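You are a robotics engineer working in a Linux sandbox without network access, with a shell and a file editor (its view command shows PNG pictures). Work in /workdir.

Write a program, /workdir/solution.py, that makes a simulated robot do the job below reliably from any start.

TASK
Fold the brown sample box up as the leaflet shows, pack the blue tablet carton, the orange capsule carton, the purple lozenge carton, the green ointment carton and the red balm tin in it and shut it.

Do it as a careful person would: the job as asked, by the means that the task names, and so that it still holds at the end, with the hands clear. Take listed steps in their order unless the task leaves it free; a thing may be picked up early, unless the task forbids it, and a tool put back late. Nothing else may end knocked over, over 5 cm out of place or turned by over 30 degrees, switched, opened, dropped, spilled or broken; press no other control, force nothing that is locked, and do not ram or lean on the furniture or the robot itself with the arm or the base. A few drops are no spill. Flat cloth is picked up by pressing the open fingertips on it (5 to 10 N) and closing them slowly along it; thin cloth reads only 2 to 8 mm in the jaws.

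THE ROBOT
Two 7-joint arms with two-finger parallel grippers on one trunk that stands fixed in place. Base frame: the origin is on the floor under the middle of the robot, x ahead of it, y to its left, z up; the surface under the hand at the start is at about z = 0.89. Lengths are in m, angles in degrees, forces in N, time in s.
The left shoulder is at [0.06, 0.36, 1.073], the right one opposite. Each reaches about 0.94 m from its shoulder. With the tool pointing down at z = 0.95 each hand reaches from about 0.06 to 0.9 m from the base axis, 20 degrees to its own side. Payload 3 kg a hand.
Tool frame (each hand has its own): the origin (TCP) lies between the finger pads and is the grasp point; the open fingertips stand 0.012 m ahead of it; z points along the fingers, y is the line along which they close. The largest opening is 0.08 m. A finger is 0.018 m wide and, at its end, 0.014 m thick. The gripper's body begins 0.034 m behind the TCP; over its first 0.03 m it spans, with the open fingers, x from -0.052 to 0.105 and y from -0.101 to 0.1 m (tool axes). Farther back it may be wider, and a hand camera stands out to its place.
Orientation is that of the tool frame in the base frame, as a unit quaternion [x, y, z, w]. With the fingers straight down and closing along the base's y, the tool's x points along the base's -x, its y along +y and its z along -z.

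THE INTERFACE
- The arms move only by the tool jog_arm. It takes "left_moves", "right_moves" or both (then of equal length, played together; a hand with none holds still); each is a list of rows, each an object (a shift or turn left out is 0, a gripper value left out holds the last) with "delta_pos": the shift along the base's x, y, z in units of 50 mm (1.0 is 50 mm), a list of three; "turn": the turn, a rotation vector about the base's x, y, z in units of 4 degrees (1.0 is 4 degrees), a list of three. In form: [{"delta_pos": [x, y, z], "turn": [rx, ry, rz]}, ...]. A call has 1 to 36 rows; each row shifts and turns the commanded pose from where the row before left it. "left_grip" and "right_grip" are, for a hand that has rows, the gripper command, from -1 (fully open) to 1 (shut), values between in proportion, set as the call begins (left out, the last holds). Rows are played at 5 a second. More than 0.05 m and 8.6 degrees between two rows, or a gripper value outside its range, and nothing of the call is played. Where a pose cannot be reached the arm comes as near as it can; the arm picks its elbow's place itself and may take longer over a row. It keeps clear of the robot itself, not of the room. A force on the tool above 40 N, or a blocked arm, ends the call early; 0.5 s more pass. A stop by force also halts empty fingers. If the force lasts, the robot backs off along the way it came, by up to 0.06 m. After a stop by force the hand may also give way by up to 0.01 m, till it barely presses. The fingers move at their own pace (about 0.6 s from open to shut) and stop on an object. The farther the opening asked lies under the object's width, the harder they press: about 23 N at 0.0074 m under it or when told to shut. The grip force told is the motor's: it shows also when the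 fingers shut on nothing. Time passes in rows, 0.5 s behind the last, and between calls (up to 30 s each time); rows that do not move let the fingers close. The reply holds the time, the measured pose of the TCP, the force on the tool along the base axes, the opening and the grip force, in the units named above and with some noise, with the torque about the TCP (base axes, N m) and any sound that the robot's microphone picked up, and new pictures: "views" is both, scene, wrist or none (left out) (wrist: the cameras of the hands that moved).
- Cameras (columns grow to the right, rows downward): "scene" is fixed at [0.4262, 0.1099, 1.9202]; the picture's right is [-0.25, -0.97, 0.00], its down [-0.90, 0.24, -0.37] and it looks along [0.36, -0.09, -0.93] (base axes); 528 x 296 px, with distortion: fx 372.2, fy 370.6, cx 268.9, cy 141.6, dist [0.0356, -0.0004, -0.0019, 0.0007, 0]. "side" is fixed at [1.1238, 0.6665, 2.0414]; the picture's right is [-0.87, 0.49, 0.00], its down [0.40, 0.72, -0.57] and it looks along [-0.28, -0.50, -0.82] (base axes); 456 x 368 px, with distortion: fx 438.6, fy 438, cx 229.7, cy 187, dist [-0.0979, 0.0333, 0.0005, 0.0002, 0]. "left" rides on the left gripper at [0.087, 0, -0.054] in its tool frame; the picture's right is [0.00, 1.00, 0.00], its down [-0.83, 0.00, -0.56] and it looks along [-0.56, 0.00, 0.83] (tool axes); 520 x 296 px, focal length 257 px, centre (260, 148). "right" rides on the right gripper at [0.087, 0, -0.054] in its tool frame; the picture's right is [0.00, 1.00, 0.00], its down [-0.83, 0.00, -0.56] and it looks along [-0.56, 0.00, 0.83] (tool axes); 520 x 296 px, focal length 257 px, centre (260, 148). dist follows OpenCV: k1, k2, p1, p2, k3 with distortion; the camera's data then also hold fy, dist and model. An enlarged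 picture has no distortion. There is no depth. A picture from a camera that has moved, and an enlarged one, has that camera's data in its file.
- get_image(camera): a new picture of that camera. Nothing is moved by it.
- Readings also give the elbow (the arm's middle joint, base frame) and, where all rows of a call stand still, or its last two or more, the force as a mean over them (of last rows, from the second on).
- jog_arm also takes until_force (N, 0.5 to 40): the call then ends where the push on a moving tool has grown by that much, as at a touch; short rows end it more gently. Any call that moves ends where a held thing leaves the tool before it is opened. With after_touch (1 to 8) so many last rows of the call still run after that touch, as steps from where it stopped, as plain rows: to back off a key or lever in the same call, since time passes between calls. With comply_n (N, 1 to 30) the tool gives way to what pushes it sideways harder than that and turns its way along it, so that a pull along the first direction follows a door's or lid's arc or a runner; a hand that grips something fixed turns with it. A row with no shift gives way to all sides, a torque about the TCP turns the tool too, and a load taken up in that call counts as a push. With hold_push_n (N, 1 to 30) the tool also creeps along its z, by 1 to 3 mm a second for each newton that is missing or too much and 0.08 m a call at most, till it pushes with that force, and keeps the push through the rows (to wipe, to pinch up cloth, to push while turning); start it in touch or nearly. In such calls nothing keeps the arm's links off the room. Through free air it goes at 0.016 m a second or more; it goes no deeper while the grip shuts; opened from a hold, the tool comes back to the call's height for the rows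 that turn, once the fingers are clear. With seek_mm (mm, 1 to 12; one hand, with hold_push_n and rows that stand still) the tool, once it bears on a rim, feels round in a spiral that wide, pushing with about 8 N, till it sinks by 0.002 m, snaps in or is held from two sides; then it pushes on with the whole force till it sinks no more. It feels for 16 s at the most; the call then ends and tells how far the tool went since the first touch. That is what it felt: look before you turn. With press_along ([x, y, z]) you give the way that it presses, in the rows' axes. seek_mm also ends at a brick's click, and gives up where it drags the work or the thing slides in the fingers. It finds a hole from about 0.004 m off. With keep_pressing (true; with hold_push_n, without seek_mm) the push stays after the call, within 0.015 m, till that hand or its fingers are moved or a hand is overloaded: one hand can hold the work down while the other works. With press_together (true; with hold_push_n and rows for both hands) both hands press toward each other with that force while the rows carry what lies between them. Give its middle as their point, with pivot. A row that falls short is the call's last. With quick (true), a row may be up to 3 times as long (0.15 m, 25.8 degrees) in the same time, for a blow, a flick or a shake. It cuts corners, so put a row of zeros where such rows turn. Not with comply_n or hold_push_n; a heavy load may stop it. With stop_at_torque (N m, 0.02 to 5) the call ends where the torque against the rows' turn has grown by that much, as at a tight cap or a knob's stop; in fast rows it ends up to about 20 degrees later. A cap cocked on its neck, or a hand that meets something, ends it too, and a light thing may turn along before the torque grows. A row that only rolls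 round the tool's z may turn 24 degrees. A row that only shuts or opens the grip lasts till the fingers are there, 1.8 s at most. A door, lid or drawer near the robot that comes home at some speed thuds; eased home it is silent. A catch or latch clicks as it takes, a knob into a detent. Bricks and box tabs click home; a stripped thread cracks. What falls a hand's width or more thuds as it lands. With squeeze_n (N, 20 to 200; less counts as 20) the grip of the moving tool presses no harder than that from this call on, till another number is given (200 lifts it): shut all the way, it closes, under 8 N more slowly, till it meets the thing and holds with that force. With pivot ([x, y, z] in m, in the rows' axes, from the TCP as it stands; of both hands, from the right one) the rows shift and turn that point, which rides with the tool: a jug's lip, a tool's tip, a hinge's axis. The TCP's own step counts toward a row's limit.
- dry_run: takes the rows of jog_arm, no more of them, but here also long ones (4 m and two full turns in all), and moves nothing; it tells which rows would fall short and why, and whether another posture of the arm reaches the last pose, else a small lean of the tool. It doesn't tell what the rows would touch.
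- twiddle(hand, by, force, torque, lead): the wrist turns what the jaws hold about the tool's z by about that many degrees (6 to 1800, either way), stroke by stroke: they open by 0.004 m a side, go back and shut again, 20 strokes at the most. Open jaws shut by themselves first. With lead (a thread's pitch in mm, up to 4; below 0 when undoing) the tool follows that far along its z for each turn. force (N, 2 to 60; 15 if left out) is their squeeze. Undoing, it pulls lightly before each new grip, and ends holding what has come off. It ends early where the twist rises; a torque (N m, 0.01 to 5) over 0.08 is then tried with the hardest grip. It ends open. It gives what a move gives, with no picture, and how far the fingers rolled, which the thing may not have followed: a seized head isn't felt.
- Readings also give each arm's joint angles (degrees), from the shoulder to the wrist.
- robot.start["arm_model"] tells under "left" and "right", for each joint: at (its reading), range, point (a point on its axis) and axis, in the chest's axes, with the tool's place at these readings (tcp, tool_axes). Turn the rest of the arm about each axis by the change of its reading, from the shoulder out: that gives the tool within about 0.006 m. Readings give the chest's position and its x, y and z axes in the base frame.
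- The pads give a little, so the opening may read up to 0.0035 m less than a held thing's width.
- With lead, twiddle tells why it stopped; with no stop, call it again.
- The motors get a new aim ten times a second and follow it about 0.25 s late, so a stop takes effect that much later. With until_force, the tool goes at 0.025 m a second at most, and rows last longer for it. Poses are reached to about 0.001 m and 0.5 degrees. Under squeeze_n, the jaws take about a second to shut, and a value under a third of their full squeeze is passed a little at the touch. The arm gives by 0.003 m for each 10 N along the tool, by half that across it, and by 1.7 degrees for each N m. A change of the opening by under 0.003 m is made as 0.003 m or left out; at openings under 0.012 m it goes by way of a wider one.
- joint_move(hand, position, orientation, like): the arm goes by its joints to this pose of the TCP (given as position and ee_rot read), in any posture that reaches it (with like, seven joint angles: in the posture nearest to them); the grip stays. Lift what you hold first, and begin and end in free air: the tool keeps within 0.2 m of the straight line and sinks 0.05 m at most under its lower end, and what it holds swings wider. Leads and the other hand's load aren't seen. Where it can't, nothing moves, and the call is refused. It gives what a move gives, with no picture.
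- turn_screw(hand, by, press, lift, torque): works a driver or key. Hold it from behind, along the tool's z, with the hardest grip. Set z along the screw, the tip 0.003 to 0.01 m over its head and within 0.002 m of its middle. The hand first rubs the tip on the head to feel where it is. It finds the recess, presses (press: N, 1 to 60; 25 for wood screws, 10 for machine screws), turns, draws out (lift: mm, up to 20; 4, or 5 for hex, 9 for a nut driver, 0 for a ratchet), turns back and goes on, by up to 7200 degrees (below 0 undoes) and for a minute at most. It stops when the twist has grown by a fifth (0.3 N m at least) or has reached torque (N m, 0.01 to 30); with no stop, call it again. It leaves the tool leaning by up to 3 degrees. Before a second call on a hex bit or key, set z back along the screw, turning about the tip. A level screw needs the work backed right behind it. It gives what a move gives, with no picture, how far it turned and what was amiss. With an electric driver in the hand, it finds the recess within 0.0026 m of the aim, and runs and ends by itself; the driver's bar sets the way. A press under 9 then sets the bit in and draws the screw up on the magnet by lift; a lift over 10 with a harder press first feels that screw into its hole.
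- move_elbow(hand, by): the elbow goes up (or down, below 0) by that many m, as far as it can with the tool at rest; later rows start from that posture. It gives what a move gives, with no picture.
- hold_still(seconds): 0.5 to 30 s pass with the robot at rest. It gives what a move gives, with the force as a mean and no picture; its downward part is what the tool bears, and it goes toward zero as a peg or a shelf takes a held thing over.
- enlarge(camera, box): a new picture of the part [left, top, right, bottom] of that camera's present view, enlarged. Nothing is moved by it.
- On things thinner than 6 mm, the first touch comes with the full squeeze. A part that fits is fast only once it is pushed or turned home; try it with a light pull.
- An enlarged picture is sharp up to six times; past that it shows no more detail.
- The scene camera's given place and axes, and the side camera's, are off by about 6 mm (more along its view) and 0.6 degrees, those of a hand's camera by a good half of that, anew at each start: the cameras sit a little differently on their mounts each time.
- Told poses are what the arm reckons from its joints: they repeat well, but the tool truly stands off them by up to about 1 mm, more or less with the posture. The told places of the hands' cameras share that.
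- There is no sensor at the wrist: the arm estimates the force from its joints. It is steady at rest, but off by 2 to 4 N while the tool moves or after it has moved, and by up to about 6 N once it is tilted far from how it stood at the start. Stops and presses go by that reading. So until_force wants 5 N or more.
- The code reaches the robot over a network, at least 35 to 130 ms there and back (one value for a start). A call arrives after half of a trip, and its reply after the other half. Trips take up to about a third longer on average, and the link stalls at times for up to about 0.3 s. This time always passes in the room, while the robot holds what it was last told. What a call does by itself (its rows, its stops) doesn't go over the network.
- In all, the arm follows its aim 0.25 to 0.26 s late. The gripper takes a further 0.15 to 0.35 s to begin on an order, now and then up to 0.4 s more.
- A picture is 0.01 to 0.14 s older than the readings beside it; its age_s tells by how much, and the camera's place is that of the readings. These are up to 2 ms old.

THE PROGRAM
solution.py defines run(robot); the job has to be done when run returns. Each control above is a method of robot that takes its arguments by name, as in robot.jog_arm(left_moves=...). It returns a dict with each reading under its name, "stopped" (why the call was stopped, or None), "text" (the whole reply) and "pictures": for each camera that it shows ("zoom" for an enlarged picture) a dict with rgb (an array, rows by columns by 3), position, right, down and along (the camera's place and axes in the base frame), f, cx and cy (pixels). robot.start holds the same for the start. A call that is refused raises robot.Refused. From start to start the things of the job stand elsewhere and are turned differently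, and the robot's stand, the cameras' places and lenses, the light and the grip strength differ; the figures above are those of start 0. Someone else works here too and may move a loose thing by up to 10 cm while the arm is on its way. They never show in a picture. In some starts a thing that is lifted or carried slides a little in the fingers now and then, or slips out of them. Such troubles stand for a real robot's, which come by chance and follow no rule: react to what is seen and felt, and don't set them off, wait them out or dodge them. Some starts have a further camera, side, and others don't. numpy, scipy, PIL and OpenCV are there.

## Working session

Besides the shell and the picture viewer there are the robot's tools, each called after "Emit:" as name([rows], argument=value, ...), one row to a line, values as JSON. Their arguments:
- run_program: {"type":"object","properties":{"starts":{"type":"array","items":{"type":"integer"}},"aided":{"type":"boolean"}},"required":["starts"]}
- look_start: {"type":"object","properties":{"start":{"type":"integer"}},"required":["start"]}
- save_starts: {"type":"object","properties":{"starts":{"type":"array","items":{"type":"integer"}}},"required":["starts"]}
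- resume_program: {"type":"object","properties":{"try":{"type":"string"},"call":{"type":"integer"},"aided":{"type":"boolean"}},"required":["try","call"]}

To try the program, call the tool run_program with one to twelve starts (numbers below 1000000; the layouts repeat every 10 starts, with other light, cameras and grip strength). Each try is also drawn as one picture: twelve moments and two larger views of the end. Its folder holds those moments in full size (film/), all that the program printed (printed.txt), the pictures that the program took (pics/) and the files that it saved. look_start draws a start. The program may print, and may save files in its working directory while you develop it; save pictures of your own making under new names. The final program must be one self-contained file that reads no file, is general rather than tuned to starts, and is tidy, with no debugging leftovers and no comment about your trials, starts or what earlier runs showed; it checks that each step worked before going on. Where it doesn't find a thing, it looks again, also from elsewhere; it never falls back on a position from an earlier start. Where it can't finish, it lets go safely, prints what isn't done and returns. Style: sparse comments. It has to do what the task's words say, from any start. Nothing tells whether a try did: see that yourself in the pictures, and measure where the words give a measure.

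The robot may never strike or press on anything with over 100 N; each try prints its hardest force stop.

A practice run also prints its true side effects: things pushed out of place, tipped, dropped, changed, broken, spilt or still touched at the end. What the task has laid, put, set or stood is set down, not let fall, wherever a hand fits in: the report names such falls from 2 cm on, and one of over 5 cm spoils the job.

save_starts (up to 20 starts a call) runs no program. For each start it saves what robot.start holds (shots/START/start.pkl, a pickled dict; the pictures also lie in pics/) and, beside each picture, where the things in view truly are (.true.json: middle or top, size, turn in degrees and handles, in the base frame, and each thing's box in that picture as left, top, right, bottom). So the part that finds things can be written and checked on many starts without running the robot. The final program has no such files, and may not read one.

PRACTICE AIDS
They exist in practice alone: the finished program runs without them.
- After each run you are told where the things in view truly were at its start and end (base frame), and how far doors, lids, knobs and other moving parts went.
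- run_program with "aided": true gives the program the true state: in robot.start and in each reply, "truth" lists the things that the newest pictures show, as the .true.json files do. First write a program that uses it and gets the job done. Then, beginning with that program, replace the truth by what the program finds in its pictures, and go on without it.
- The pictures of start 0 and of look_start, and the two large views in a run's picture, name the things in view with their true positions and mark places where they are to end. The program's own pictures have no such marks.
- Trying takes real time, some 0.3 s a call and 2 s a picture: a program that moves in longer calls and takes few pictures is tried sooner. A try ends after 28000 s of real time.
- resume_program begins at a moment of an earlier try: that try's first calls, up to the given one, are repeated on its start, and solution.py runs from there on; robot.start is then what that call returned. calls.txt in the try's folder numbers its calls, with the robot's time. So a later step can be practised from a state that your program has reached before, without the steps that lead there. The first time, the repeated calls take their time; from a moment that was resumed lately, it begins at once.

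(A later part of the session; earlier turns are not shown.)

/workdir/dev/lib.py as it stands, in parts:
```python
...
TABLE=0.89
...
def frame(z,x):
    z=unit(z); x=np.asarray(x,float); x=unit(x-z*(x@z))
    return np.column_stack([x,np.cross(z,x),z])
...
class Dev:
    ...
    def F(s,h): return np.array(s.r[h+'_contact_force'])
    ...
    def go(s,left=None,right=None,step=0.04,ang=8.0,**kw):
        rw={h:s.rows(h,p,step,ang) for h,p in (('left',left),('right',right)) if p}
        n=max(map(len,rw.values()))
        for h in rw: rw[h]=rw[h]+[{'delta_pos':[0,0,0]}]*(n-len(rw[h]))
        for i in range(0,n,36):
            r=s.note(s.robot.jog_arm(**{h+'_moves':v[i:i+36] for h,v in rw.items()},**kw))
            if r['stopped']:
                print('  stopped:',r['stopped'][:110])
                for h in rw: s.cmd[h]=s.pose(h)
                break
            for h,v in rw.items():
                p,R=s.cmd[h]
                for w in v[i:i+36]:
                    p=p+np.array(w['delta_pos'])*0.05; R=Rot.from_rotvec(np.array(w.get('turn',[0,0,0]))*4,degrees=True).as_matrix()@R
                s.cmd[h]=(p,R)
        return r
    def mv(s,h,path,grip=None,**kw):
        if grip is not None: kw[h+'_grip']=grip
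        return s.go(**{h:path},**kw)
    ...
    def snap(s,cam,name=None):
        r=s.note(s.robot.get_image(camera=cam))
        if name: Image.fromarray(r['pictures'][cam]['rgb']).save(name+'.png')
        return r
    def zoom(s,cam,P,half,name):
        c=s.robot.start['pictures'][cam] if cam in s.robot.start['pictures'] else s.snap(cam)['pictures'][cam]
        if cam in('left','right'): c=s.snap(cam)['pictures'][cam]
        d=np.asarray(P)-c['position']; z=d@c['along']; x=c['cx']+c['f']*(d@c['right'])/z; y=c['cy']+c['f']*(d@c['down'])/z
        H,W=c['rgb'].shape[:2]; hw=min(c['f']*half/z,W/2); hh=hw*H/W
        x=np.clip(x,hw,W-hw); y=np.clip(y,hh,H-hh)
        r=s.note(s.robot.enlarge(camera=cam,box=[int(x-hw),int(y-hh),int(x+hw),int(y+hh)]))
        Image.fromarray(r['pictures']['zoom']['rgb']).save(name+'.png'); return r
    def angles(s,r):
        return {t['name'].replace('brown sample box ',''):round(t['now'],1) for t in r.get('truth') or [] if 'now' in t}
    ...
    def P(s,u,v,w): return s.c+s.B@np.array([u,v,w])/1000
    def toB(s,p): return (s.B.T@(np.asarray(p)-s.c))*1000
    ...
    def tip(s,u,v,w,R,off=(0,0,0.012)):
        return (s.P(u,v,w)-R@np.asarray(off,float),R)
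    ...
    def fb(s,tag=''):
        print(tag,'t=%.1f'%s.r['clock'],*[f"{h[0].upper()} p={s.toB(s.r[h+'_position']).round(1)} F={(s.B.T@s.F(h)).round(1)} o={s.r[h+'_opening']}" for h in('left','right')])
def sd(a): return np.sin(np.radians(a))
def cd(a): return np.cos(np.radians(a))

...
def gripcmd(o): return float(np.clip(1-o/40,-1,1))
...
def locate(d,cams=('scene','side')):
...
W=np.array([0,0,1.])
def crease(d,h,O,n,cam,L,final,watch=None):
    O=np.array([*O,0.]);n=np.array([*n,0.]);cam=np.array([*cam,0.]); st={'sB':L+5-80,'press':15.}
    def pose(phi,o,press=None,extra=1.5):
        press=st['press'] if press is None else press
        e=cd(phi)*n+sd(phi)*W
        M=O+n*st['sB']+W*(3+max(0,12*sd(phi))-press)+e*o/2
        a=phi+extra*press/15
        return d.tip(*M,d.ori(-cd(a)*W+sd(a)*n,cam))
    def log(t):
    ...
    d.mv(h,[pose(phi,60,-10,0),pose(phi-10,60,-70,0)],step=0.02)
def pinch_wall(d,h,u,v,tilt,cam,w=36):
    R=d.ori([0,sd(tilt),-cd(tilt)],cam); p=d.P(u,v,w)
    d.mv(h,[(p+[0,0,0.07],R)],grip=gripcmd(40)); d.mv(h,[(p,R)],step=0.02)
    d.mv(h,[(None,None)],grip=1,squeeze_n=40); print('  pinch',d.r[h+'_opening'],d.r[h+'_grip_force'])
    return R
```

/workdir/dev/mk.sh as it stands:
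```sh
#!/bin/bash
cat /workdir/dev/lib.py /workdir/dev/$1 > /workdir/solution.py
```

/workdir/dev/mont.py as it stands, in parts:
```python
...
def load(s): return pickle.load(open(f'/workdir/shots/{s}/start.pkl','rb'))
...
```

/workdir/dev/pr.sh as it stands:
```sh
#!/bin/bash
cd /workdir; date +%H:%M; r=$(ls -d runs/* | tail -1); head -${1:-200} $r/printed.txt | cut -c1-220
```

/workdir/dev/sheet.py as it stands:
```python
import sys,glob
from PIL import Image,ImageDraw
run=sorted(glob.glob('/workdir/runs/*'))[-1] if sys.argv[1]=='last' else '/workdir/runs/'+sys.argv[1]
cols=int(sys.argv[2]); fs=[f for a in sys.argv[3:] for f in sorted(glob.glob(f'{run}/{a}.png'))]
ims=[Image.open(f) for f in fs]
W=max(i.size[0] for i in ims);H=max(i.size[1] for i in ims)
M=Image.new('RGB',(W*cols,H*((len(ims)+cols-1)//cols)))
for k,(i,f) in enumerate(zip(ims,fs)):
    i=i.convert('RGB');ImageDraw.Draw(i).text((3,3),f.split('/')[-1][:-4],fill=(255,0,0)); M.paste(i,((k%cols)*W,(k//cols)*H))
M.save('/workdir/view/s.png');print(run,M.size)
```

Emit:
run_program(starts=[4], aided=true)

```text
start 4: the program ran to its end; ended at 37 s after 45 calls; force stops 1, the hardest at 40 N; side effects: none; picture: runs/011_start4/film.png
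truly, at the start (base frame, m): brown sample box middle [0.714, -0.027, 0.891], turned 11.0 degrees; blue tablet carton middle [0.614, -0.345, 0.903], turned -86.0 degrees; brown sample box inside top [0.714, -0.025, 0.893], turned 11.0 degrees; orange capsule carton middle [0.689, -0.34, 0.903], turned -86.0 degrees; purple lozenge carton middle [0.937, 0.291, 0.903], turned -156.0 degrees; green ointment carton middle [0.971, 0.213, 0.904], turned -156.0 degrees; red balm tin middle [0.764, -0.335, 0.903], turned -86.0 degrees; brown sample box left lid wing middle [0.57, 0.143, 0.891], turned to 0.0 degrees (shut 90.0, open 0.0); steel sample tray middle [0.689, -0.34, 0.896], turned -86.0 degrees; brown sample box left back ear middle [0.578, 0.047, 0.891], turned to 0.0 degrees (shut 90.0, open 0.0); brown sample box left front ear middle [0.614, -0.147, 0.891], turned to -0.0 degrees (shut 90.0, open 0.0); brown sample box lid middle [0.679, 0.16, 0.891], turned to -0.0 degrees (shut 90.0, open 0.0); brown sample box lid flap middle [0.662, 0.247, 0.891], turned to 0.0 degrees (shut 90.0, open 0.0); brown sample box inner wall middle [0.742, -0.175, 0.891], turned to -0.0 degrees (shut 90.0, open 0.0); brown sample box wall top middle [0.737, -0.149, 0.891], turned to -0.0 degrees (shut 90.0, open 0.0); brown sample box back wall middle [0.696, 0.07, 0.891], turned to -0.0 degrees (shut 90.0, open 0.0)
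truly, at the end (base frame, m): brown sample box middle [0.749, -0.017, 0.891], turned 12.0 degrees; blue tablet carton middle [0.614, -0.345, 0.903], turned -86.0 degrees; brown sample box inside top [0.749, -0.015, 0.893], turned 12.0 degrees; orange capsule carton middle [0.689, -0.34, 0.903], turned -86.0 degrees; purple lozenge carton middle [0.937, 0.291, 0.903], turned -156.0 degrees; green ointment carton middle [0.971, 0.213, 0.904], turned -156.0 degrees; red balm tin middle [0.764, -0.335, 0.903], turned -86.0 degrees; brown sample box left lid wing middle [0.6, 0.148, 0.892], turned to 0.1 degrees (shut 90.0, open 0.0); brown sample box left side middle [0.634, -0.042, 0.903], turned to 27.9 degrees (shut 90.0, open 0.0); brown sample box left back ear middle [0.614, 0.053, 0.902], turned to 0.0 degrees (shut 90.0, open 0.0); brown sample box left front ear middle [0.656, -0.139, 0.903], turned to 0.0 degrees (shut 90.0, open 0.0); brown sample box lid middle [0.708, 0.169, 0.891], turned to -0.0 degrees (shut 90.0, open 0.0); brown sample box lid flap middle [0.689, 0.255, 0.891], turned to 0.0 degrees (shut 90.0, open 0.0); brown sample box back wall middle [0.728, 0.079, 0.891], turned to 0.0 degrees (shut 90.0, open 0.0); brown sample box front wall middle [0.77, -0.112, 0.892], turned to 0.1 degrees (shut 90.0, open 0.0); brown sample box wall top middle [0.776, -0.138, 0.892], turned to -0.0 degrees (shut 90.0, open 0.0)
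truly, parts that move: brown sample box left lid wing turns from 90 (shut) to 0 (open) degrees: 0 at the start, 0 to 0.1 on the way, 0.1 at the end; brown sample box left back ear turns from 90 (shut) to 0 (open) degrees: 0 at the start, 0 to 0.1 on the way, 0 at the end; brown sample box left front ear turns from 90 (shut) to 0 (open) degrees: -0 at the start, -0 to -0 on the way, 0 at the end; brown sample box lid turns from 90 (shut) to 0 (open) degrees: -0 at the start, -0.3 to -0 on the way, -0 at the end; brown sample box lid flap turns from 90 (shut) to 0 (open) degrees: 0 at the start, 0 to 0 on the way, 0 at the end; brown sample box inner wall turns from 90 (shut) to 0 (open) degrees: -0 at the start, -0 to -0 on the way, -0 at the end; brown sample box wall top turns from 90 (shut) to 0 (open) degrees: -0 at the start, -0 to -0 on the way, -0 at the end; brown sample box back wall turns from 90 (shut) to 0 (open) degrees: -0 at the start, -0 to 0.3 on the way, 0 at the end
BOX [ 0.7136 -0.0267] 10.6 tilt 0 {}
   press o 79.1 gf 0.0 phi -1.6 F [-9. -3. 28.] [-0.2 -0.1  0. ] [-106.9    0.5   13.8] 0.0
   sq o 73.4 gf 16.9 phi -1.6 F [-7. -1. 28.] [-0.2 -0.2  0. ] [-106.8    0.8   13.8] 0.0
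   edge off 0.5
   s1 o 64.3 gf 13.7 phi 25.3 F [-6. -1. 26.] [-0.1 -0.2  0.2] [-91.3   1.2  32.7] 48.1
   open o 79.9 gf 0.0 phi -0.6 F [ 0.  2. 14.] [-0.2 -0.6 -0.2] [-106.     1.4   14.5] 19.8
   s2 25 (1 71) o 69.6 gf 0.8 phi 0.6 F [-1.  3. 14.] [-0.1 -0.4 -0.1] [-101.9    0.8   15.4] 20.0
   s2 35 (6 69) o 67.5 gf 3.7 phi 5.8 F [-4.  0. 14.] [-0.1 -0.4  0. ] [-100.2    1.2   19. ] 28.7
   s2 45 (12 66) o 65.1 gf 3.6 phi 10.9 F [-4.  1. 15.] [-0.1 -0.4 -0.1] [-97.9   0.9  22.4] 38.1
   s2 55 (17 63) o 61.5 gf 1.5 phi 16.3 F [-8. -1. 15.] [-0.2 -0.6 -0.2] [-95.    1.1  25.9] 47.4
   s2 65 (22 59) o 55.9 gf 0.1 phi 21.4 F [-8.  1. 14.] [-0.1 -0.5 -0.1] [-91.7   1.1  28.2] 49.1
   s2 75 (27 54) o 52.5 gf 2.8 phi 27.0 F [-7. -0. 18.] [-0.3 -0.3  0. ] [-87.6   0.8  30.9] 57.5
   s2 85 (28 48) o 45.9 gf 1.1 phi 28.3 F [-7. -1. 18.] [-0.1 -0.3  0.3] [-84.6   1.   30. ] 44.9
   s2 95 (33 42) o 39.6 gf 0.7 phi 30.1 F [-7. -1. 19.] [-0.3  0.1  0.1] [-81.2   1.3  29.1] 37.8
  stopped: stopped in row 2 (right hand): the force on the tool passed its limit at 40 N (the readings are from after the
   s3 (21) o 35.4 gf 0.1 phi 30.1 F [-1.  1.  2.] [-0.1 -0.   0. ] [-78.6   1.6  29.4] 27.9
   rel o 59.9 gf 0.1 phi 29.3 F [ 4.  2. 10.] [-0.2 -0.4 -0.1] [-85.8   0.5  34.1] 27.9
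```

```bash
cd /workdir; dev/pr.sh 5; python3 dev/sheet.py last 3 '[01]?'; python3 -c "
from PIL import Image
im=Image.open('view/s.png');im.rotate(180).save('view/s.png')"
```

```text
05:20
BOX [ 0.7136 -0.0267] 10.6 tilt 0 {}
   press o 79.1 gf 0.0 phi -1.6 F [-9. -3. 28.] [-0.2 -0.1  0. ] [-106.9    0.5   13.8] 0.0
   sq o 73.4 gf 16.9 phi -1.6 F [-7. -1. 28.] [-0.2 -0.2  0. ] [-106.8    0.8   13.8] 0.0
   edge off 0.5
   s1 o 64.3 gf 13.7 phi 25.3 F [-6. -1. 26.] [-0.1 -0.2  0.2] [-91.3   1.2  32.7] 48.1
/workdir/runs/011_start4 (1560, 1184)
```

View /workdir/view/s.png

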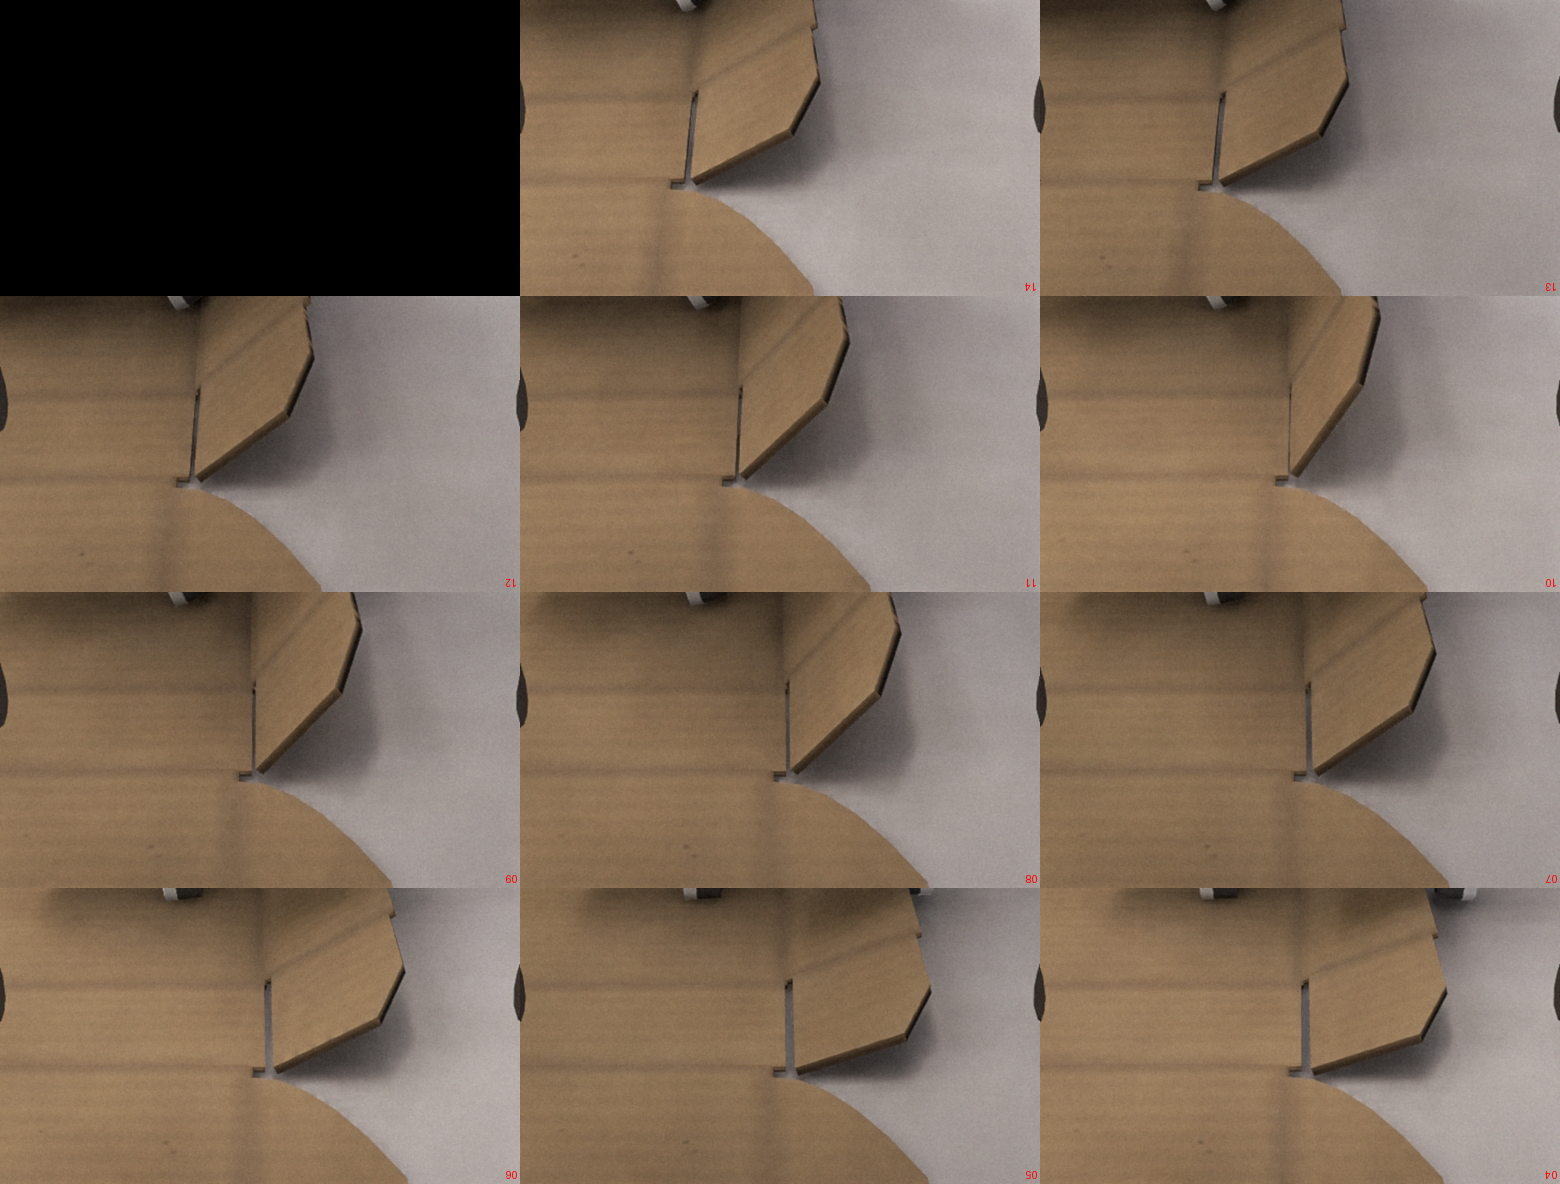

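```bash
cd /workdir; python3 - <<'E'
s=open('dev/lib.py').read()
a=s.index("def crease("); b=s.index("def pinch_wall")
s=s[:a]+'''def other(h): return 'left' if h=='right' else 'right'
def holder_pose(d,h,u,v,w,tilt=35):
    sg=1 if h=='left' else -1
    return d.tip(u,v,w+9*sd(tilt)-1,d.ori([0,-sg*sd(tilt),-cd(tilt)],[0,-sg,0]))
def crease(d,h,O,n,cam,L,final,hold,watch=None):
    O=np.array([*O,0.]);n=np.array([*n,0.]);cam=np.array([*cam,0.]); st={'sB':L+5-80}; g=other(h)
    def ori(a): return d.ori(-cd(a)*W+sd(a)*n,cam)
    def pose(phi,o,press=15,extra=1.5):
        e=cd(phi)*n+sd(phi)*W
        M=O+n*st['sB']+W*(3+max(0,12*sd(phi))-press)+e*o/2
        return d.tip(*M,ori(phi+extra*max(press,0)/15))
    def toe(s,w,phi,o):
        e=cd(phi)*n+sd(phi)*W
        return d.tip(*(O+n*s+W*w-e*o/2),ori(phi))
    def log(t):
        R=d.B.T@d.pose(h)[1]
        print('  ',t,'o %.1f gf %.0f'%(d.r[h+'_opening']*1e3,d.r[h+'_grip_force']),'phi %.1f'%np.degrees(np.arcsin(R[:,2]@n)),'F',(d.B.T@d.F(h)).round(0),(d.B.T@d.F(g)).round(0),watch() if watch else '')
    def corner(th): return np.array([L*cd(th)+1.5*sd(th),1.5+L*sd(th)-1.5*cd(th)])
    def geo(th,hh):
        phi=0
        for _ in range(12):
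            e=corner(th)-[st['sB'],3+max(0,12*sd(phi))]; r=np.linalg.norm(e); phi=np.degrees(np.arctan2(e[1],e[0])-np.arcsin(hh/r))
        return phi,r*np.cos(np.arcsin(hh/r))
    d.go(**{h:[pose(-1.8,80,-70)],g:[holder_pose(d,g,*hold,70)],h+'_grip':-1,g+'_grip':1})
    d.go(**{h:[pose(-1.8,80,-6)],g:[holder_pose(d,g,*hold,12)]},step=0.02)
    d.mv(h,[pose(-1.8,80)],step=0.005)
    d.mv(h,[(None,None)],grip=gripcmd(60),squeeze_n=20); log('sq')
    o=d.r[h+'_opening']*1e3+1
    e=(d.toB(d.pose(h)[0])-O)@n+o/2-L; print('   edge off %.1f'%e); O=O+n*e; st['sB']=L-o
    d.mv(h,[pose(*geo(th,0.3)) for th in range(5,51,5)],grip=gripcmd(geo(50,0.3)[1]-5)); log('s1')
    d.mv(g,[holder_pose(d,g,*hold,3-13)],step=0.006)
    phi=geo(50,0.3)[0]
    d.mv(h,[pose(phi,66,4),pose(phi,66,-4)],step=0.006)
    d.mv(h,[pose(phi,72,-4)]*2,grip=-1)
    d.mv(h,[toe(L+9,30,10,80),toe(L+6,3,-4,80)]); log('open')
    hh=L*sd(19)-2
    path=[]
    for th in range(20,91,7):
        c=corner(th); path.append(toe(c[0]-4*cd(th)-1,c[1]-hh-1*sd(th),min(0,-4+(th-20)/7),80))
    d.mv(h,path[:5],step=0.005); log('s2a')
    d.mv(h,path[5:],step=0.006); log('s2b')
    def wall(th,r=L-10,down=0): return (d.P(*(O+n*r*cd(th)+W*(1.5+r*sd(th)-down))),ori(th-90))
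    d.mv(h,[toe(10,L-20,0,80)],step=0.006); 
    d.mv(h,[(toe(10,L-20,0,50)[0],None)],grip=gripcmd(45),step=0.008)
    d.mv(h,[wall(85)],grip=gripcmd(20),step=0.008); log('pre')
    d.mv(h,[(None,None)],grip=1,squeeze_n=50); log('pinch')
    d.mv(g,[holder_pose(d,g,*hold,60)],step=0.02)
    d.mv(h,[wall(th,down=4) for th in np.linspace(90,final,6)]); log('set')
    d.mv(h,[wall(th,down=1) for th in np.linspace(final,final-30,5)]); log('back')
    d.mv(h,[(None,None)],grip=gripcmd(30)); d.mv(h,[wall(final-30,L+60)],step=0.02)
'''+s[b:]
open('dev/lib.py','w').write(s)
E
cat > dev/e5.py <<'E'
def run(robot):
    d=Dev(robot); locate(d)
    wt=lambda k,c: (lambda: d.angles(d.snap(c)).get(k))
    crease(d,'right',(-96.5,-20),(-1,0),(0,-1),47,119,(0,115),wt('left side','right'))
    locate(d)
    R=pinch_wall(d,'right',-96.5,-10,0,(0,-1,0))
    rel=d.B.T@(d.cmd['right'][0]-d.c); R=d.B.T@R
    d.B=np.eye(3); d.c=np.array([0.64,0.03,TABLE])
    d.mv('right',[(d.c+rel,R)],step=0.01,ang=2)
    d.mv('right',[(None,None)],grip=gripcmd(40)); d.mv('right',[(d.c+rel+[0,0,0.08],R)])
    locate(d)
    crease(d,'right',(96.5,-20),(1,0),(0,-1),47,119,(0,115),wt('right side','right'))
    d.go(left=[([0.55,0.3,1.12],frame([0,-.5,-1],[0,-1,0]))],right=[([0.55,-0.3,1.12],frame([0,.5,-1],[0,1,0]))])
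    locate(d); d.zoom('scene',d.P(0,50,0),0.3,'01')
E
dev/mk.sh e5.py
```

```text
(no output)
```

Emit:
run_program(starts=[4], aided=true)

```text
start 4: the program ran to its end; ended at 89 s after 74 calls; force stops 3, the hardest at 61 N; side effects: none; picture: runs/012_start4/film.png
truly, at the start (base frame, m): brown sample box middle [0.714, -0.027, 0.891], turned 11.0 degrees; blue tablet carton middle [0.614, -0.345, 0.903], turned -86.0 degrees; brown sample box inside top [0.714, -0.025, 0.893], turned 11.0 degrees; orange capsule carton middle [0.689, -0.34, 0.903], turned -86.0 degrees; purple lozenge carton middle [0.937, 0.291, 0.903], turned -156.0 degrees; green ointment carton middle [0.971, 0.213, 0.904], turned -156.0 degrees; red balm tin middle [0.764, -0.335, 0.903], turned -86.0 degrees; brown sample box left lid wing middle [0.57, 0.143, 0.891], turned to 0.0 degrees (shut 90.0, open 0.0); steel sample tray middle [0.689, -0.34, 0.896], turned -86.0 degrees; brown sample box left back ear middle [0.578, 0.047, 0.891], turned to 0.0 degrees (shut 90.0, open 0.0); brown sample box left front ear middle [0.614, -0.147, 0.891], turned to -0.0 degrees (shut 90.0, open 0.0); brown sample box lid middle [0.679, 0.16, 0.891], turned to -0.0 degrees (shut 90.0, open 0.0); brown sample box lid flap middle [0.662, 0.247, 0.891], turned to 0.0 degrees (shut 90.0, open 0.0); brown sample box inner wall middle [0.742, -0.175, 0.891], turned to -0.0 degrees (shut 90.0, open 0.0); brown sample box wall top middle [0.737, -0.149, 0.891], turned to -0.0 degrees (shut 90.0, open 0.0); brown sample box back wall middle [0.696, 0.07, 0.891], turned to -0.0 degrees (shut 90.0, open 0.0)
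truly, at the end (base frame, m): brown sample box middle [0.719, -0.025, 0.892], turned 12.0 degrees; blue tablet carton middle [0.614, -0.345, 0.903], turned -86.0 degrees; brown sample box inside top [0.718, -0.023, 0.893], turned 12.0 degrees; orange capsule carton middle [0.689, -0.34, 0.903], turned -86.0 degrees; purple lozenge carton middle [0.937, 0.291, 0.903], turned -156.0 degrees; green ointment carton middle [0.971, 0.213, 0.904], turned -156.0 degrees; red balm tin middle [0.764, -0.335, 0.903], turned -86.0 degrees; brown sample box lid flap middle [0.661, 0.248, 0.891], turned to -0.0 degrees (shut 90.0, open 0.0); brown sample box left lid wing middle [0.571, 0.142, 0.892], turned to 0.2 degrees (shut 90.0, open 0.0); brown sample box lid middle [0.679, 0.162, 0.891], turned to 0.0 degrees (shut 90.0, open 0.0); brown sample box left front ear middle [0.622, -0.147, 0.892], turned to 0.1 degrees (shut 90.0, open 0.0); steel sample tray middle [0.689, -0.34, 0.896], turned -86.0 degrees; brown sample box left back ear middle [0.581, 0.046, 0.892], turned to 0.1 degrees (shut 90.0, open 0.0); brown sample box right lid wing middle [0.786, 0.187, 0.892], turned to 0.2 degrees (shut 90.0, open 0.0); brown sample box back wall middle [0.698, 0.071, 0.892], turned to -0.0 degrees (shut 90.0, open 0.0); brown sample box left side middle [0.601, -0.05, 0.892], turned to 1.1 degrees (shut 90.0, open 0.0)
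truly, parts that move: brown sample box left lid wing turns from 90 (shut) to 0 (open) degrees: 0 at the start, 0 to 0.2 on the way, 0.2 at the end; brown sample box left back ear turns from 90 (shut) to 0 (open) degrees: 0 at the start, 0 to 0.2 on the way, 0.1 at the end; brown sample box left front ear turns from 90 (shut) to 0 (open) degrees: -0 at the start, -0 to 0.1 on the way, 0.1 at the end; brown sample box lid turns from 90 (shut) to 0 (open) degrees: -0 at the start, -0.1 to 0.7 on the way, 0 at the end; brown sample box lid flap turns from 90 (shut) to 0 (open) degrees: 0 at the start, 0 to 0 on the way, -0 at the end; brown sample box inner wall turns from 90 (shut) to 0 (open) degrees: -0 at the start, -0 to -0 on the way, -0 at the end; brown sample box wall top turns from 90 (shut) to 0 (open) degrees: -0 at the start, -0 to -0 on the way, -0 at the end; brown sample box back wall turns from 90 (shut) to 0 (open) degrees: -0 at the start, -0.1 to 0.1 on the way, -0 at the end
BOX [ 0.7136 -0.0267] 10.6 tilt 0 {}
  stopped: stopped in row 1 (right hand): the force on the tool passed its limit at 40 N (the readings are from after the
   sq o 72.0 gf 0 phi -1.9 F [-1.  1.  3.] [ 0.  1. -0.] 0.2
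   edge off -2.0
   s1 o 58.0 gf 0 phi 25.8 F [-3. -2. 24.] [-0. -1.  0.] 0.1
   open o 79.9 gf 0 phi -3.9 F [ 1. -1.  1.] [-1.  0. 25.] 0.1
   s2a o 79.9 gf 0 phi 0.0 F [1. 0. 0.] [-0.  1. 24.] 1.1
   s2b o 79.9 gf 0 phi 0.0 F [0. 1. 1.] [ 0. -1. 24.] 1.1
   pre o 20.0 gf 0 phi -4.8 F [-0.  1.  1.] [ 0.  1. 24.] 1.1
   pinch o 0.0 gf 35 phi -4.9 F [-0.  1.  1.] [ 0.  1. 25.] 1.1
   set o 0.0 gf 34 phi 29.4 F [1. 1. 0.] [-0. -1. -2.] 1.1
   back o 0.0 gf 35 phi -0.8 F [ 1. -0. -0.] [-0. -1. -0.] 1.1
BOX [ 0.7199 -0.0238] 11.8 tilt 0 {}
  pinch 0.0 25.8
BOX [ 0.7198 -0.0238] 11.9 tilt 0 {}
  stopped: stopped in row 6 (left hand): the force on the tool passed its limit at 61 N (the readings are from after the 
  stopped: stopped in row 3 (left hand): the force on the tool passed its limit at 56 N (the readings are from after the 
   sq o 60.1 gf 0 phi 0.5 F [ 0. -1. -0.] [ 0. -1. -0.] 0.1
   edge off -45.3
   s1 o 48.2 gf 0 phi 32.8 F [ 1. -1.  1.] [ 0.  0. -1.] 0.1
   open o 79.9 gf 0 phi -3.3 F [-1. -2.  1.] [ 3.  4. 23.] 0.1
   s2a o 79.9 gf 0 phi 0.4 F [-2. -0. -1.] [ 2.  5. 23.] 0.1
   s2b o 79.9 gf 0 phi 0.4 F [ 0.  0. -1.] [ 2.  4. 23.] None
   pre o 32.1 gf 0 phi -4.3 F [-1.  0.  0.] [ 2.  4. 23.] 0.1
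   pinch o 0.0 gf 35 phi -4.4 F [-0. -0.  1.] [ 2.  4. 23.] 0.1
   set o 0.0 gf 34 phi 29.6 F [ 1. -1.  2.] [-0. -0.  0.] 0.1
   back o 0.0 gf 35 phi -0.4 F [0. 1. 1.] [ 0. -1.  0.] 0.1
BOX [ 0.7186 -0.0244] 12.0 tilt 0 {}
```

```bash
cd /workdir; dev/pr.sh 8; python3 dev/sheet.py last 3 '[01]?'
```

```text
05:26
BOX [ 0.7136 -0.0267] 10.6 tilt 0 {}
  stopped: stopped in row 1 (right hand): the force on the tool passed its limit at 40 N (the readings are from after the
   sq o 72.0 gf 0 phi -1.9 F [-1.  1.  3.] [ 0.  1. -0.] 0.2
   edge off -2.0
   s1 o 58.0 gf 0 phi 25.8 F [-3. -2. 24.] [-0. -1.  0.] 0.1
   open o 79.9 gf 0 phi -3.9 F [ 1. -1.  1.] [-1.  0. 25.] 0.1
   s2a o 79.9 gf 0 phi 0.0 F [1. 0. 0.] [-0.  1. 24.] 1.1
   s2b o 79.9 gf 0 phi 0.0 F [0. 1. 1.] [ 0. -1. 24.] 1.1
/workdir/runs/012_start4 (1584, 296)
```

View /workdir/view/s.png

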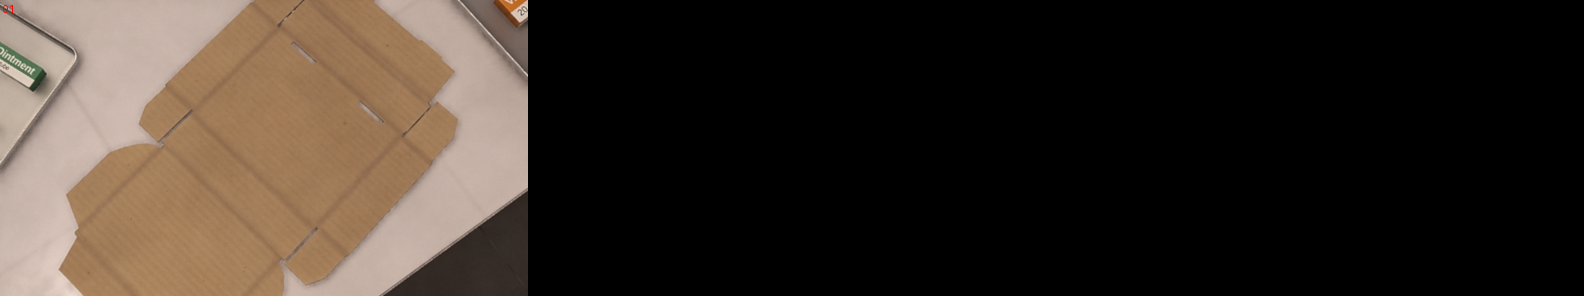

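```bash
cd /workdir; python3 - <<'E'
s=open('dev/lib.py').read()
s=s.replace("""                for h in rw: s.cmd[h]=s.pose(h)
                break""","""                for h in rw: s.cmd[h]=s.pose(h)
                if 'as was asked' not in r['stopped']: s.fb('STOP'); raise SystemError('stop')
                break""")
open('dev/lib.py','w').write(s)
E
cat > dev/kin.py <<'E'
import numpy as np,pickle
from scipy.spatial.transform import Rotation as Rot
M=pickle.load(open('/workdir/shots/0/start.pkl','rb'))['arm_model']; CH=np.array([0,0,1.073])
def fk(h,q):
    m=M[h];R=np.eye(3);t=np.zeros(3);P=[];A=[]
    for i in range(7):
        p=R@m['point'][i]+t;a=R@m['axis'][i];a/=np.linalg.norm(a);P.append(p+CH);A.append(a)
        Q=Rot.from_rotvec(a*np.radians(q[i]-m['at'][i])).as_matrix();R=Q@R;t=Q@(t-p)+p
    return R@m['tcp']+t+CH,R@np.array(m['tool_axes']).T,np.array(P),np.array(A)
def ik(h,p,R,q=None,it=80):
    q=np.array(M[h]['at'] if q is None else q,float);rg=np.array(M[h]['range'])
    for _ in range(it):
        x,X,P,A=fk(h,q);e=np.r_[p-x,0.2*Rot.from_matrix(R@X.T).as_rotvec()]
        if np.linalg.norm(e)<2e-4:break
        J=np.vstack([np.cross(A,x-P).T,0.2*A.T]);dq=J.T@np.linalg.solve(J@J.T+1e-4*np.eye(6),e)
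        dq*=min(1,0.2/np.abs(dq).max());q=np.clip(q+np.degrees(dq),rg[:,0],rg[:,1])
    return q,np.linalg.norm(e)
def frame(z,x):
    z=np.array(z,float);z/=np.linalg.norm(z);x=np.array(x,float);x-=z*(x@z);x/=np.linalg.norm(x);return np.column_stack([x,np.cross(z,x),z])
def chk(h,p,R,q0=None):
    q=np.array(M[h]['at'] if q0 is None else q0,float);x,X,_,_=fk(h,q);w=Rot.from_matrix(R@X.T).as_rotvec()
    for f in np.linspace(0,1,9)[1:]: q,e=ik(h,x+(np.array(p)-x)*f,Rot.from_rotvec(w*f).as_matrix()@X,q)
    P=fk(h,q)[2];return q.round(0),round(e*1000,1),round(np.linalg.norm(P[4]-P[0]),3)
if __name__=='__main__':
    for h,p,x in (('right',[0.745,0.01,0.904],[0,-1,0]),('right',[0.745,-0.02,0.904],[0,-1,0]),('left',[0.745,0.05,0.904],[0,1,0]),('left',[0.745,0.22,0.904],[0,1,0])):
        print(h,p,chk(h,p,frame([0,0,-1],x)))
E
python3 dev/kin.py
cat > dev/e6.py <<'E'
def run(robot):
    d=Dev(robot); locate(d)
    R=d.ori([0,0,-1],[0,-1,0]); 
    d.go(right=[d.tip(0,-20,60,R)],left=[holder_pose(d,'left',0,200,60)],left_grip=1,right_grip=1)
    d.mv('right',[d.tip(0,-20,8,R)]); d.mv('right',[d.tip(0,-20,-3,R)],step=0.004); d.fb('press')
    for k in range(1,4): d.mv('right',[d.tip(0,-20+8*k,-3,R)],step=0.003); print('card/table',d.F('right'))
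    for k in range(2,-1,-1): d.mv('right',[d.tip(0,-20+8*k,-3,R)],step=0.003); print('back',d.F('right'))
    locate(d)
    d.mv('right',[d.tip(0,-20,0,R)],step=0.004)
    d.mv('left',[holder_pose(d,'left',0,200,10),holder_pose(d,'left',0,200,-11)],step=0.005); d.fb('hold')
    for k in range(1,4): d.mv('right',[d.tip(0,-20+8*k,0,R)],step=0.003); print('finger/card',d.F('right'),d.F('left'),d.toB(d.pose('right')[0]))
    for k in range(2,-2,-1): d.mv('right',[d.tip(0,-20+8*k,0,R)],step=0.003); print('back',d.F('right'),d.F('left'),d.toB(d.pose('right')[0]))
    locate(d)
E
dev/mk.sh e6.py
```

```text
right [0.745, 0.01, 0.904] (array([ 19.,  56.,  16.,  59., -14.,  67., -56.]), np.float64(0.0), np.float64(0.692))
right [0.745, -0.02, 0.904] (array([ 16.,  52.,  16.,  66., -14.,  64., -58.]), np.float64(0.1), np.float64(0.678))
left [0.745, 0.05, 0.904] (array([ 15.,  48.,  14.,  72., -12.,  61., -60.]), np.float64(0.1), np.float64(0.665))
left [0.745, 0.22, 0.904] (array([  5.,  37.,   8.,  90.,  -6.,  53., -75.]), np.float64(0.0), np.float64(0.612))
```

Emit:
run_program(starts=[9], aided=true)

```text
start 9: the program ran to its end; ended at 25 s after 24 calls; force stops 0; side effects: sb box is still touched; sb box lid is still touched; picture: runs/013_start9/film.png
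truly, at the start (base frame, m): brown sample box middle [0.676, 0.005, 0.891], turned 7.0 degrees; blue tablet carton middle [0.674, -0.302, 0.903], turned -89.0 degrees; brown sample box inside top [0.676, 0.007, 0.893], turned 7.0 degrees; orange capsule carton middle [0.749, -0.3, 0.903], turned -89.0 degrees; purple lozenge carton middle [0.95, 0.219, 0.903], turned -179.0 degrees; green ointment carton middle [0.951, 0.134, 0.904], turned -179.0 degrees; red balm tin middle [0.824, -0.299, 0.903], turned -89.0 degrees; brown sample box left lid wing middle [0.544, 0.184, 0.891], turned to 0.0 degrees (shut 90.0, open 0.0); brown sample box left back ear middle [0.546, 0.087, 0.891], turned to 0.0 degrees (shut 90.0, open 0.0); brown sample box lid middle [0.654, 0.194, 0.891], turned to -0.0 degrees (shut 90.0, open 0.0); brown sample box lid flap middle [0.643, 0.281, 0.891], turned to 0.0 degrees (shut 90.0, open 0.0); brown sample box inner wall middle [0.694, -0.145, 0.891], turned to -0.0 degrees (shut 90.0, open 0.0); brown sample box left front ear middle [0.569, -0.108, 0.891], turned to -0.0 degrees (shut 90.0, open 0.0); brown sample box back wall middle [0.665, 0.102, 0.891], turned to -0.0 degrees (shut 90.0, open 0.0); steel sample tray middle [0.749, -0.3, 0.896], turned -89.0 degrees; brown sample box wall top middle [0.691, -0.119, 0.891], turned to -0.0 degrees (shut 90.0, open 0.0)
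truly, at the end (base frame, m): brown sample box middle [0.678, 0.008, 0.891], turned 7.0 degrees; blue tablet carton middle [0.674, -0.302, 0.903], turned -89.0 degrees; brown sample box inside top [0.678, 0.01, 0.893], turned 7.0 degrees; orange capsule carton middle [0.749, -0.3, 0.903], turned -89.0 degrees; purple lozenge carton middle [0.95, 0.219, 0.903], turned -179.0 degrees; green ointment carton middle [0.951, 0.134, 0.904], turned -179.0 degrees; red balm tin middle [0.824, -0.299, 0.903], turned -89.0 degrees; brown sample box lid middle [0.656, 0.197, 0.891], turned to 0.0 degrees (shut 90.0, open 0.0); brown sample box lid flap middle [0.645, 0.285, 0.891], turned to 0.2 degrees (shut 90.0, open 0.0); brown sample box front wall middle [0.689, -0.089, 0.892], turned to 0.0 degrees (shut 90.0, open 0.0); brown sample box wall top middle [0.692, -0.116, 0.892], turned to -0.0 degrees (shut 90.0, open 0.0); brown sample box back wall middle [0.666, 0.105, 0.891], turned to -0.0 degrees (shut 90.0, open 0.0); brown sample box left lid wing middle [0.546, 0.187, 0.891], turned to 0.1 degrees (shut 90.0, open 0.0); brown sample box right lid wing middle [0.764, 0.213, 0.891], turned to 0.1 degrees (shut 90.0, open 0.0); brown sample box left side middle [0.559, -0.006, 0.892], turned to 0.1 degrees (shut 90.0, open 0.0); brown sample box right side middle [0.797, 0.022, 0.892], turned to 0.1 degrees (shut 90.0, open 0.0)
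truly, parts that move: brown sample box left lid wing turns from 90 (shut) to 0 (open) degrees: 0 at the start, 0 to 0.1 on the way, 0.1 at the end; brown sample box left back ear turns from 90 (shut) to 0 (open) degrees: 0 at the start, 0 to 0 on the way, 0 at the end; brown sample box lid turns from 90 (shut) to 0 (open) degrees: -0 at the start, -0 to -0 on the way, 0 at the end; brown sample box lid flap turns from 90 (shut) to 0 (open) degrees: 0 at the start, 0 to 0.2 on the way, 0.2 at the end; brown sample box inner wall turns from 90 (shut) to 0 (open) degrees: -0 at the start, -0 to -0 on the way, -0 at the end; brown sample box left front ear turns from 90 (shut) to 0 (open) degrees: -0 at the start, -0 to -0 on the way, -0 at the end; brown sample box back wall turns from 90 (shut) to 0 (open) degrees: -0 at the start, -0 to -0 on the way, -0 at the end; brown sample box wall top turns from 90 (shut) to 0 (open) degrees: -0 at the start, -0 to -0 on the way, -0 at the end
BOX [0.6762 0.0051] 6.9 tilt 0 {}
press t=5.4 L p=[ -0.  207.1  74.3] F=[ 0.9 -3.2  1.1] o=0.0 R p=[  0.2 -19.2  15.2] F=[-3.3 -3.5 12.1] o=0.0
card/table [ 2.1 -7.4 11. ]
card/table [ 1.3 -6.1  9.9]
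card/table [ 0.5 -6.3 11. ]
back [-0.4  3.2  8.4]
back [0.2 4.7 5.8]
back [-1.2  3.9  7.9]
BOX [0.677  0.0086] 6.7 tilt 0 {}
hold t=17.2 L p=[  0.3 206.7  17.4] F=[-8.9 -1.7 31. ] o=0.0 R p=[ -0.2 -19.6  15.2] F=[0.8 0.5 2.9] o=0.0
finger/card [ 1.5 -4.   5.7] [-8.4 -2.5 30.8] [ -0.2208 -14.0175  15.4   ]
finger/card [ 0.4 -5.5  4.6] [-7.5 -2.7 30.4] [-0.3142 -6.2534 15.4   ]
finger/card [-0.3 -6.6  5.7] [-7.3 -2.9 30.2] [-0.0104  1.464  15.3   ]
back [-0.5  5.   4.6] [-8.  -2.8 30.8] [-1.4183 -1.089  15.2   ]
back [-0.9  2.6  4.7] [-8.1 -2.5 30.9] [-1.0503 -9.0868 15.    ]
back [-1.3  3.   5.3] [-7.7 -2.9 30.7] [ -1.4125 -17.3007  15.4   ]
back [-0.4  2.7  5.3] [-7.6 -2.9 30.8] [ -1.6053 -24.9304  15.4   ]
BOX [0.678  0.0085] 6.7 tilt 0 {}
```

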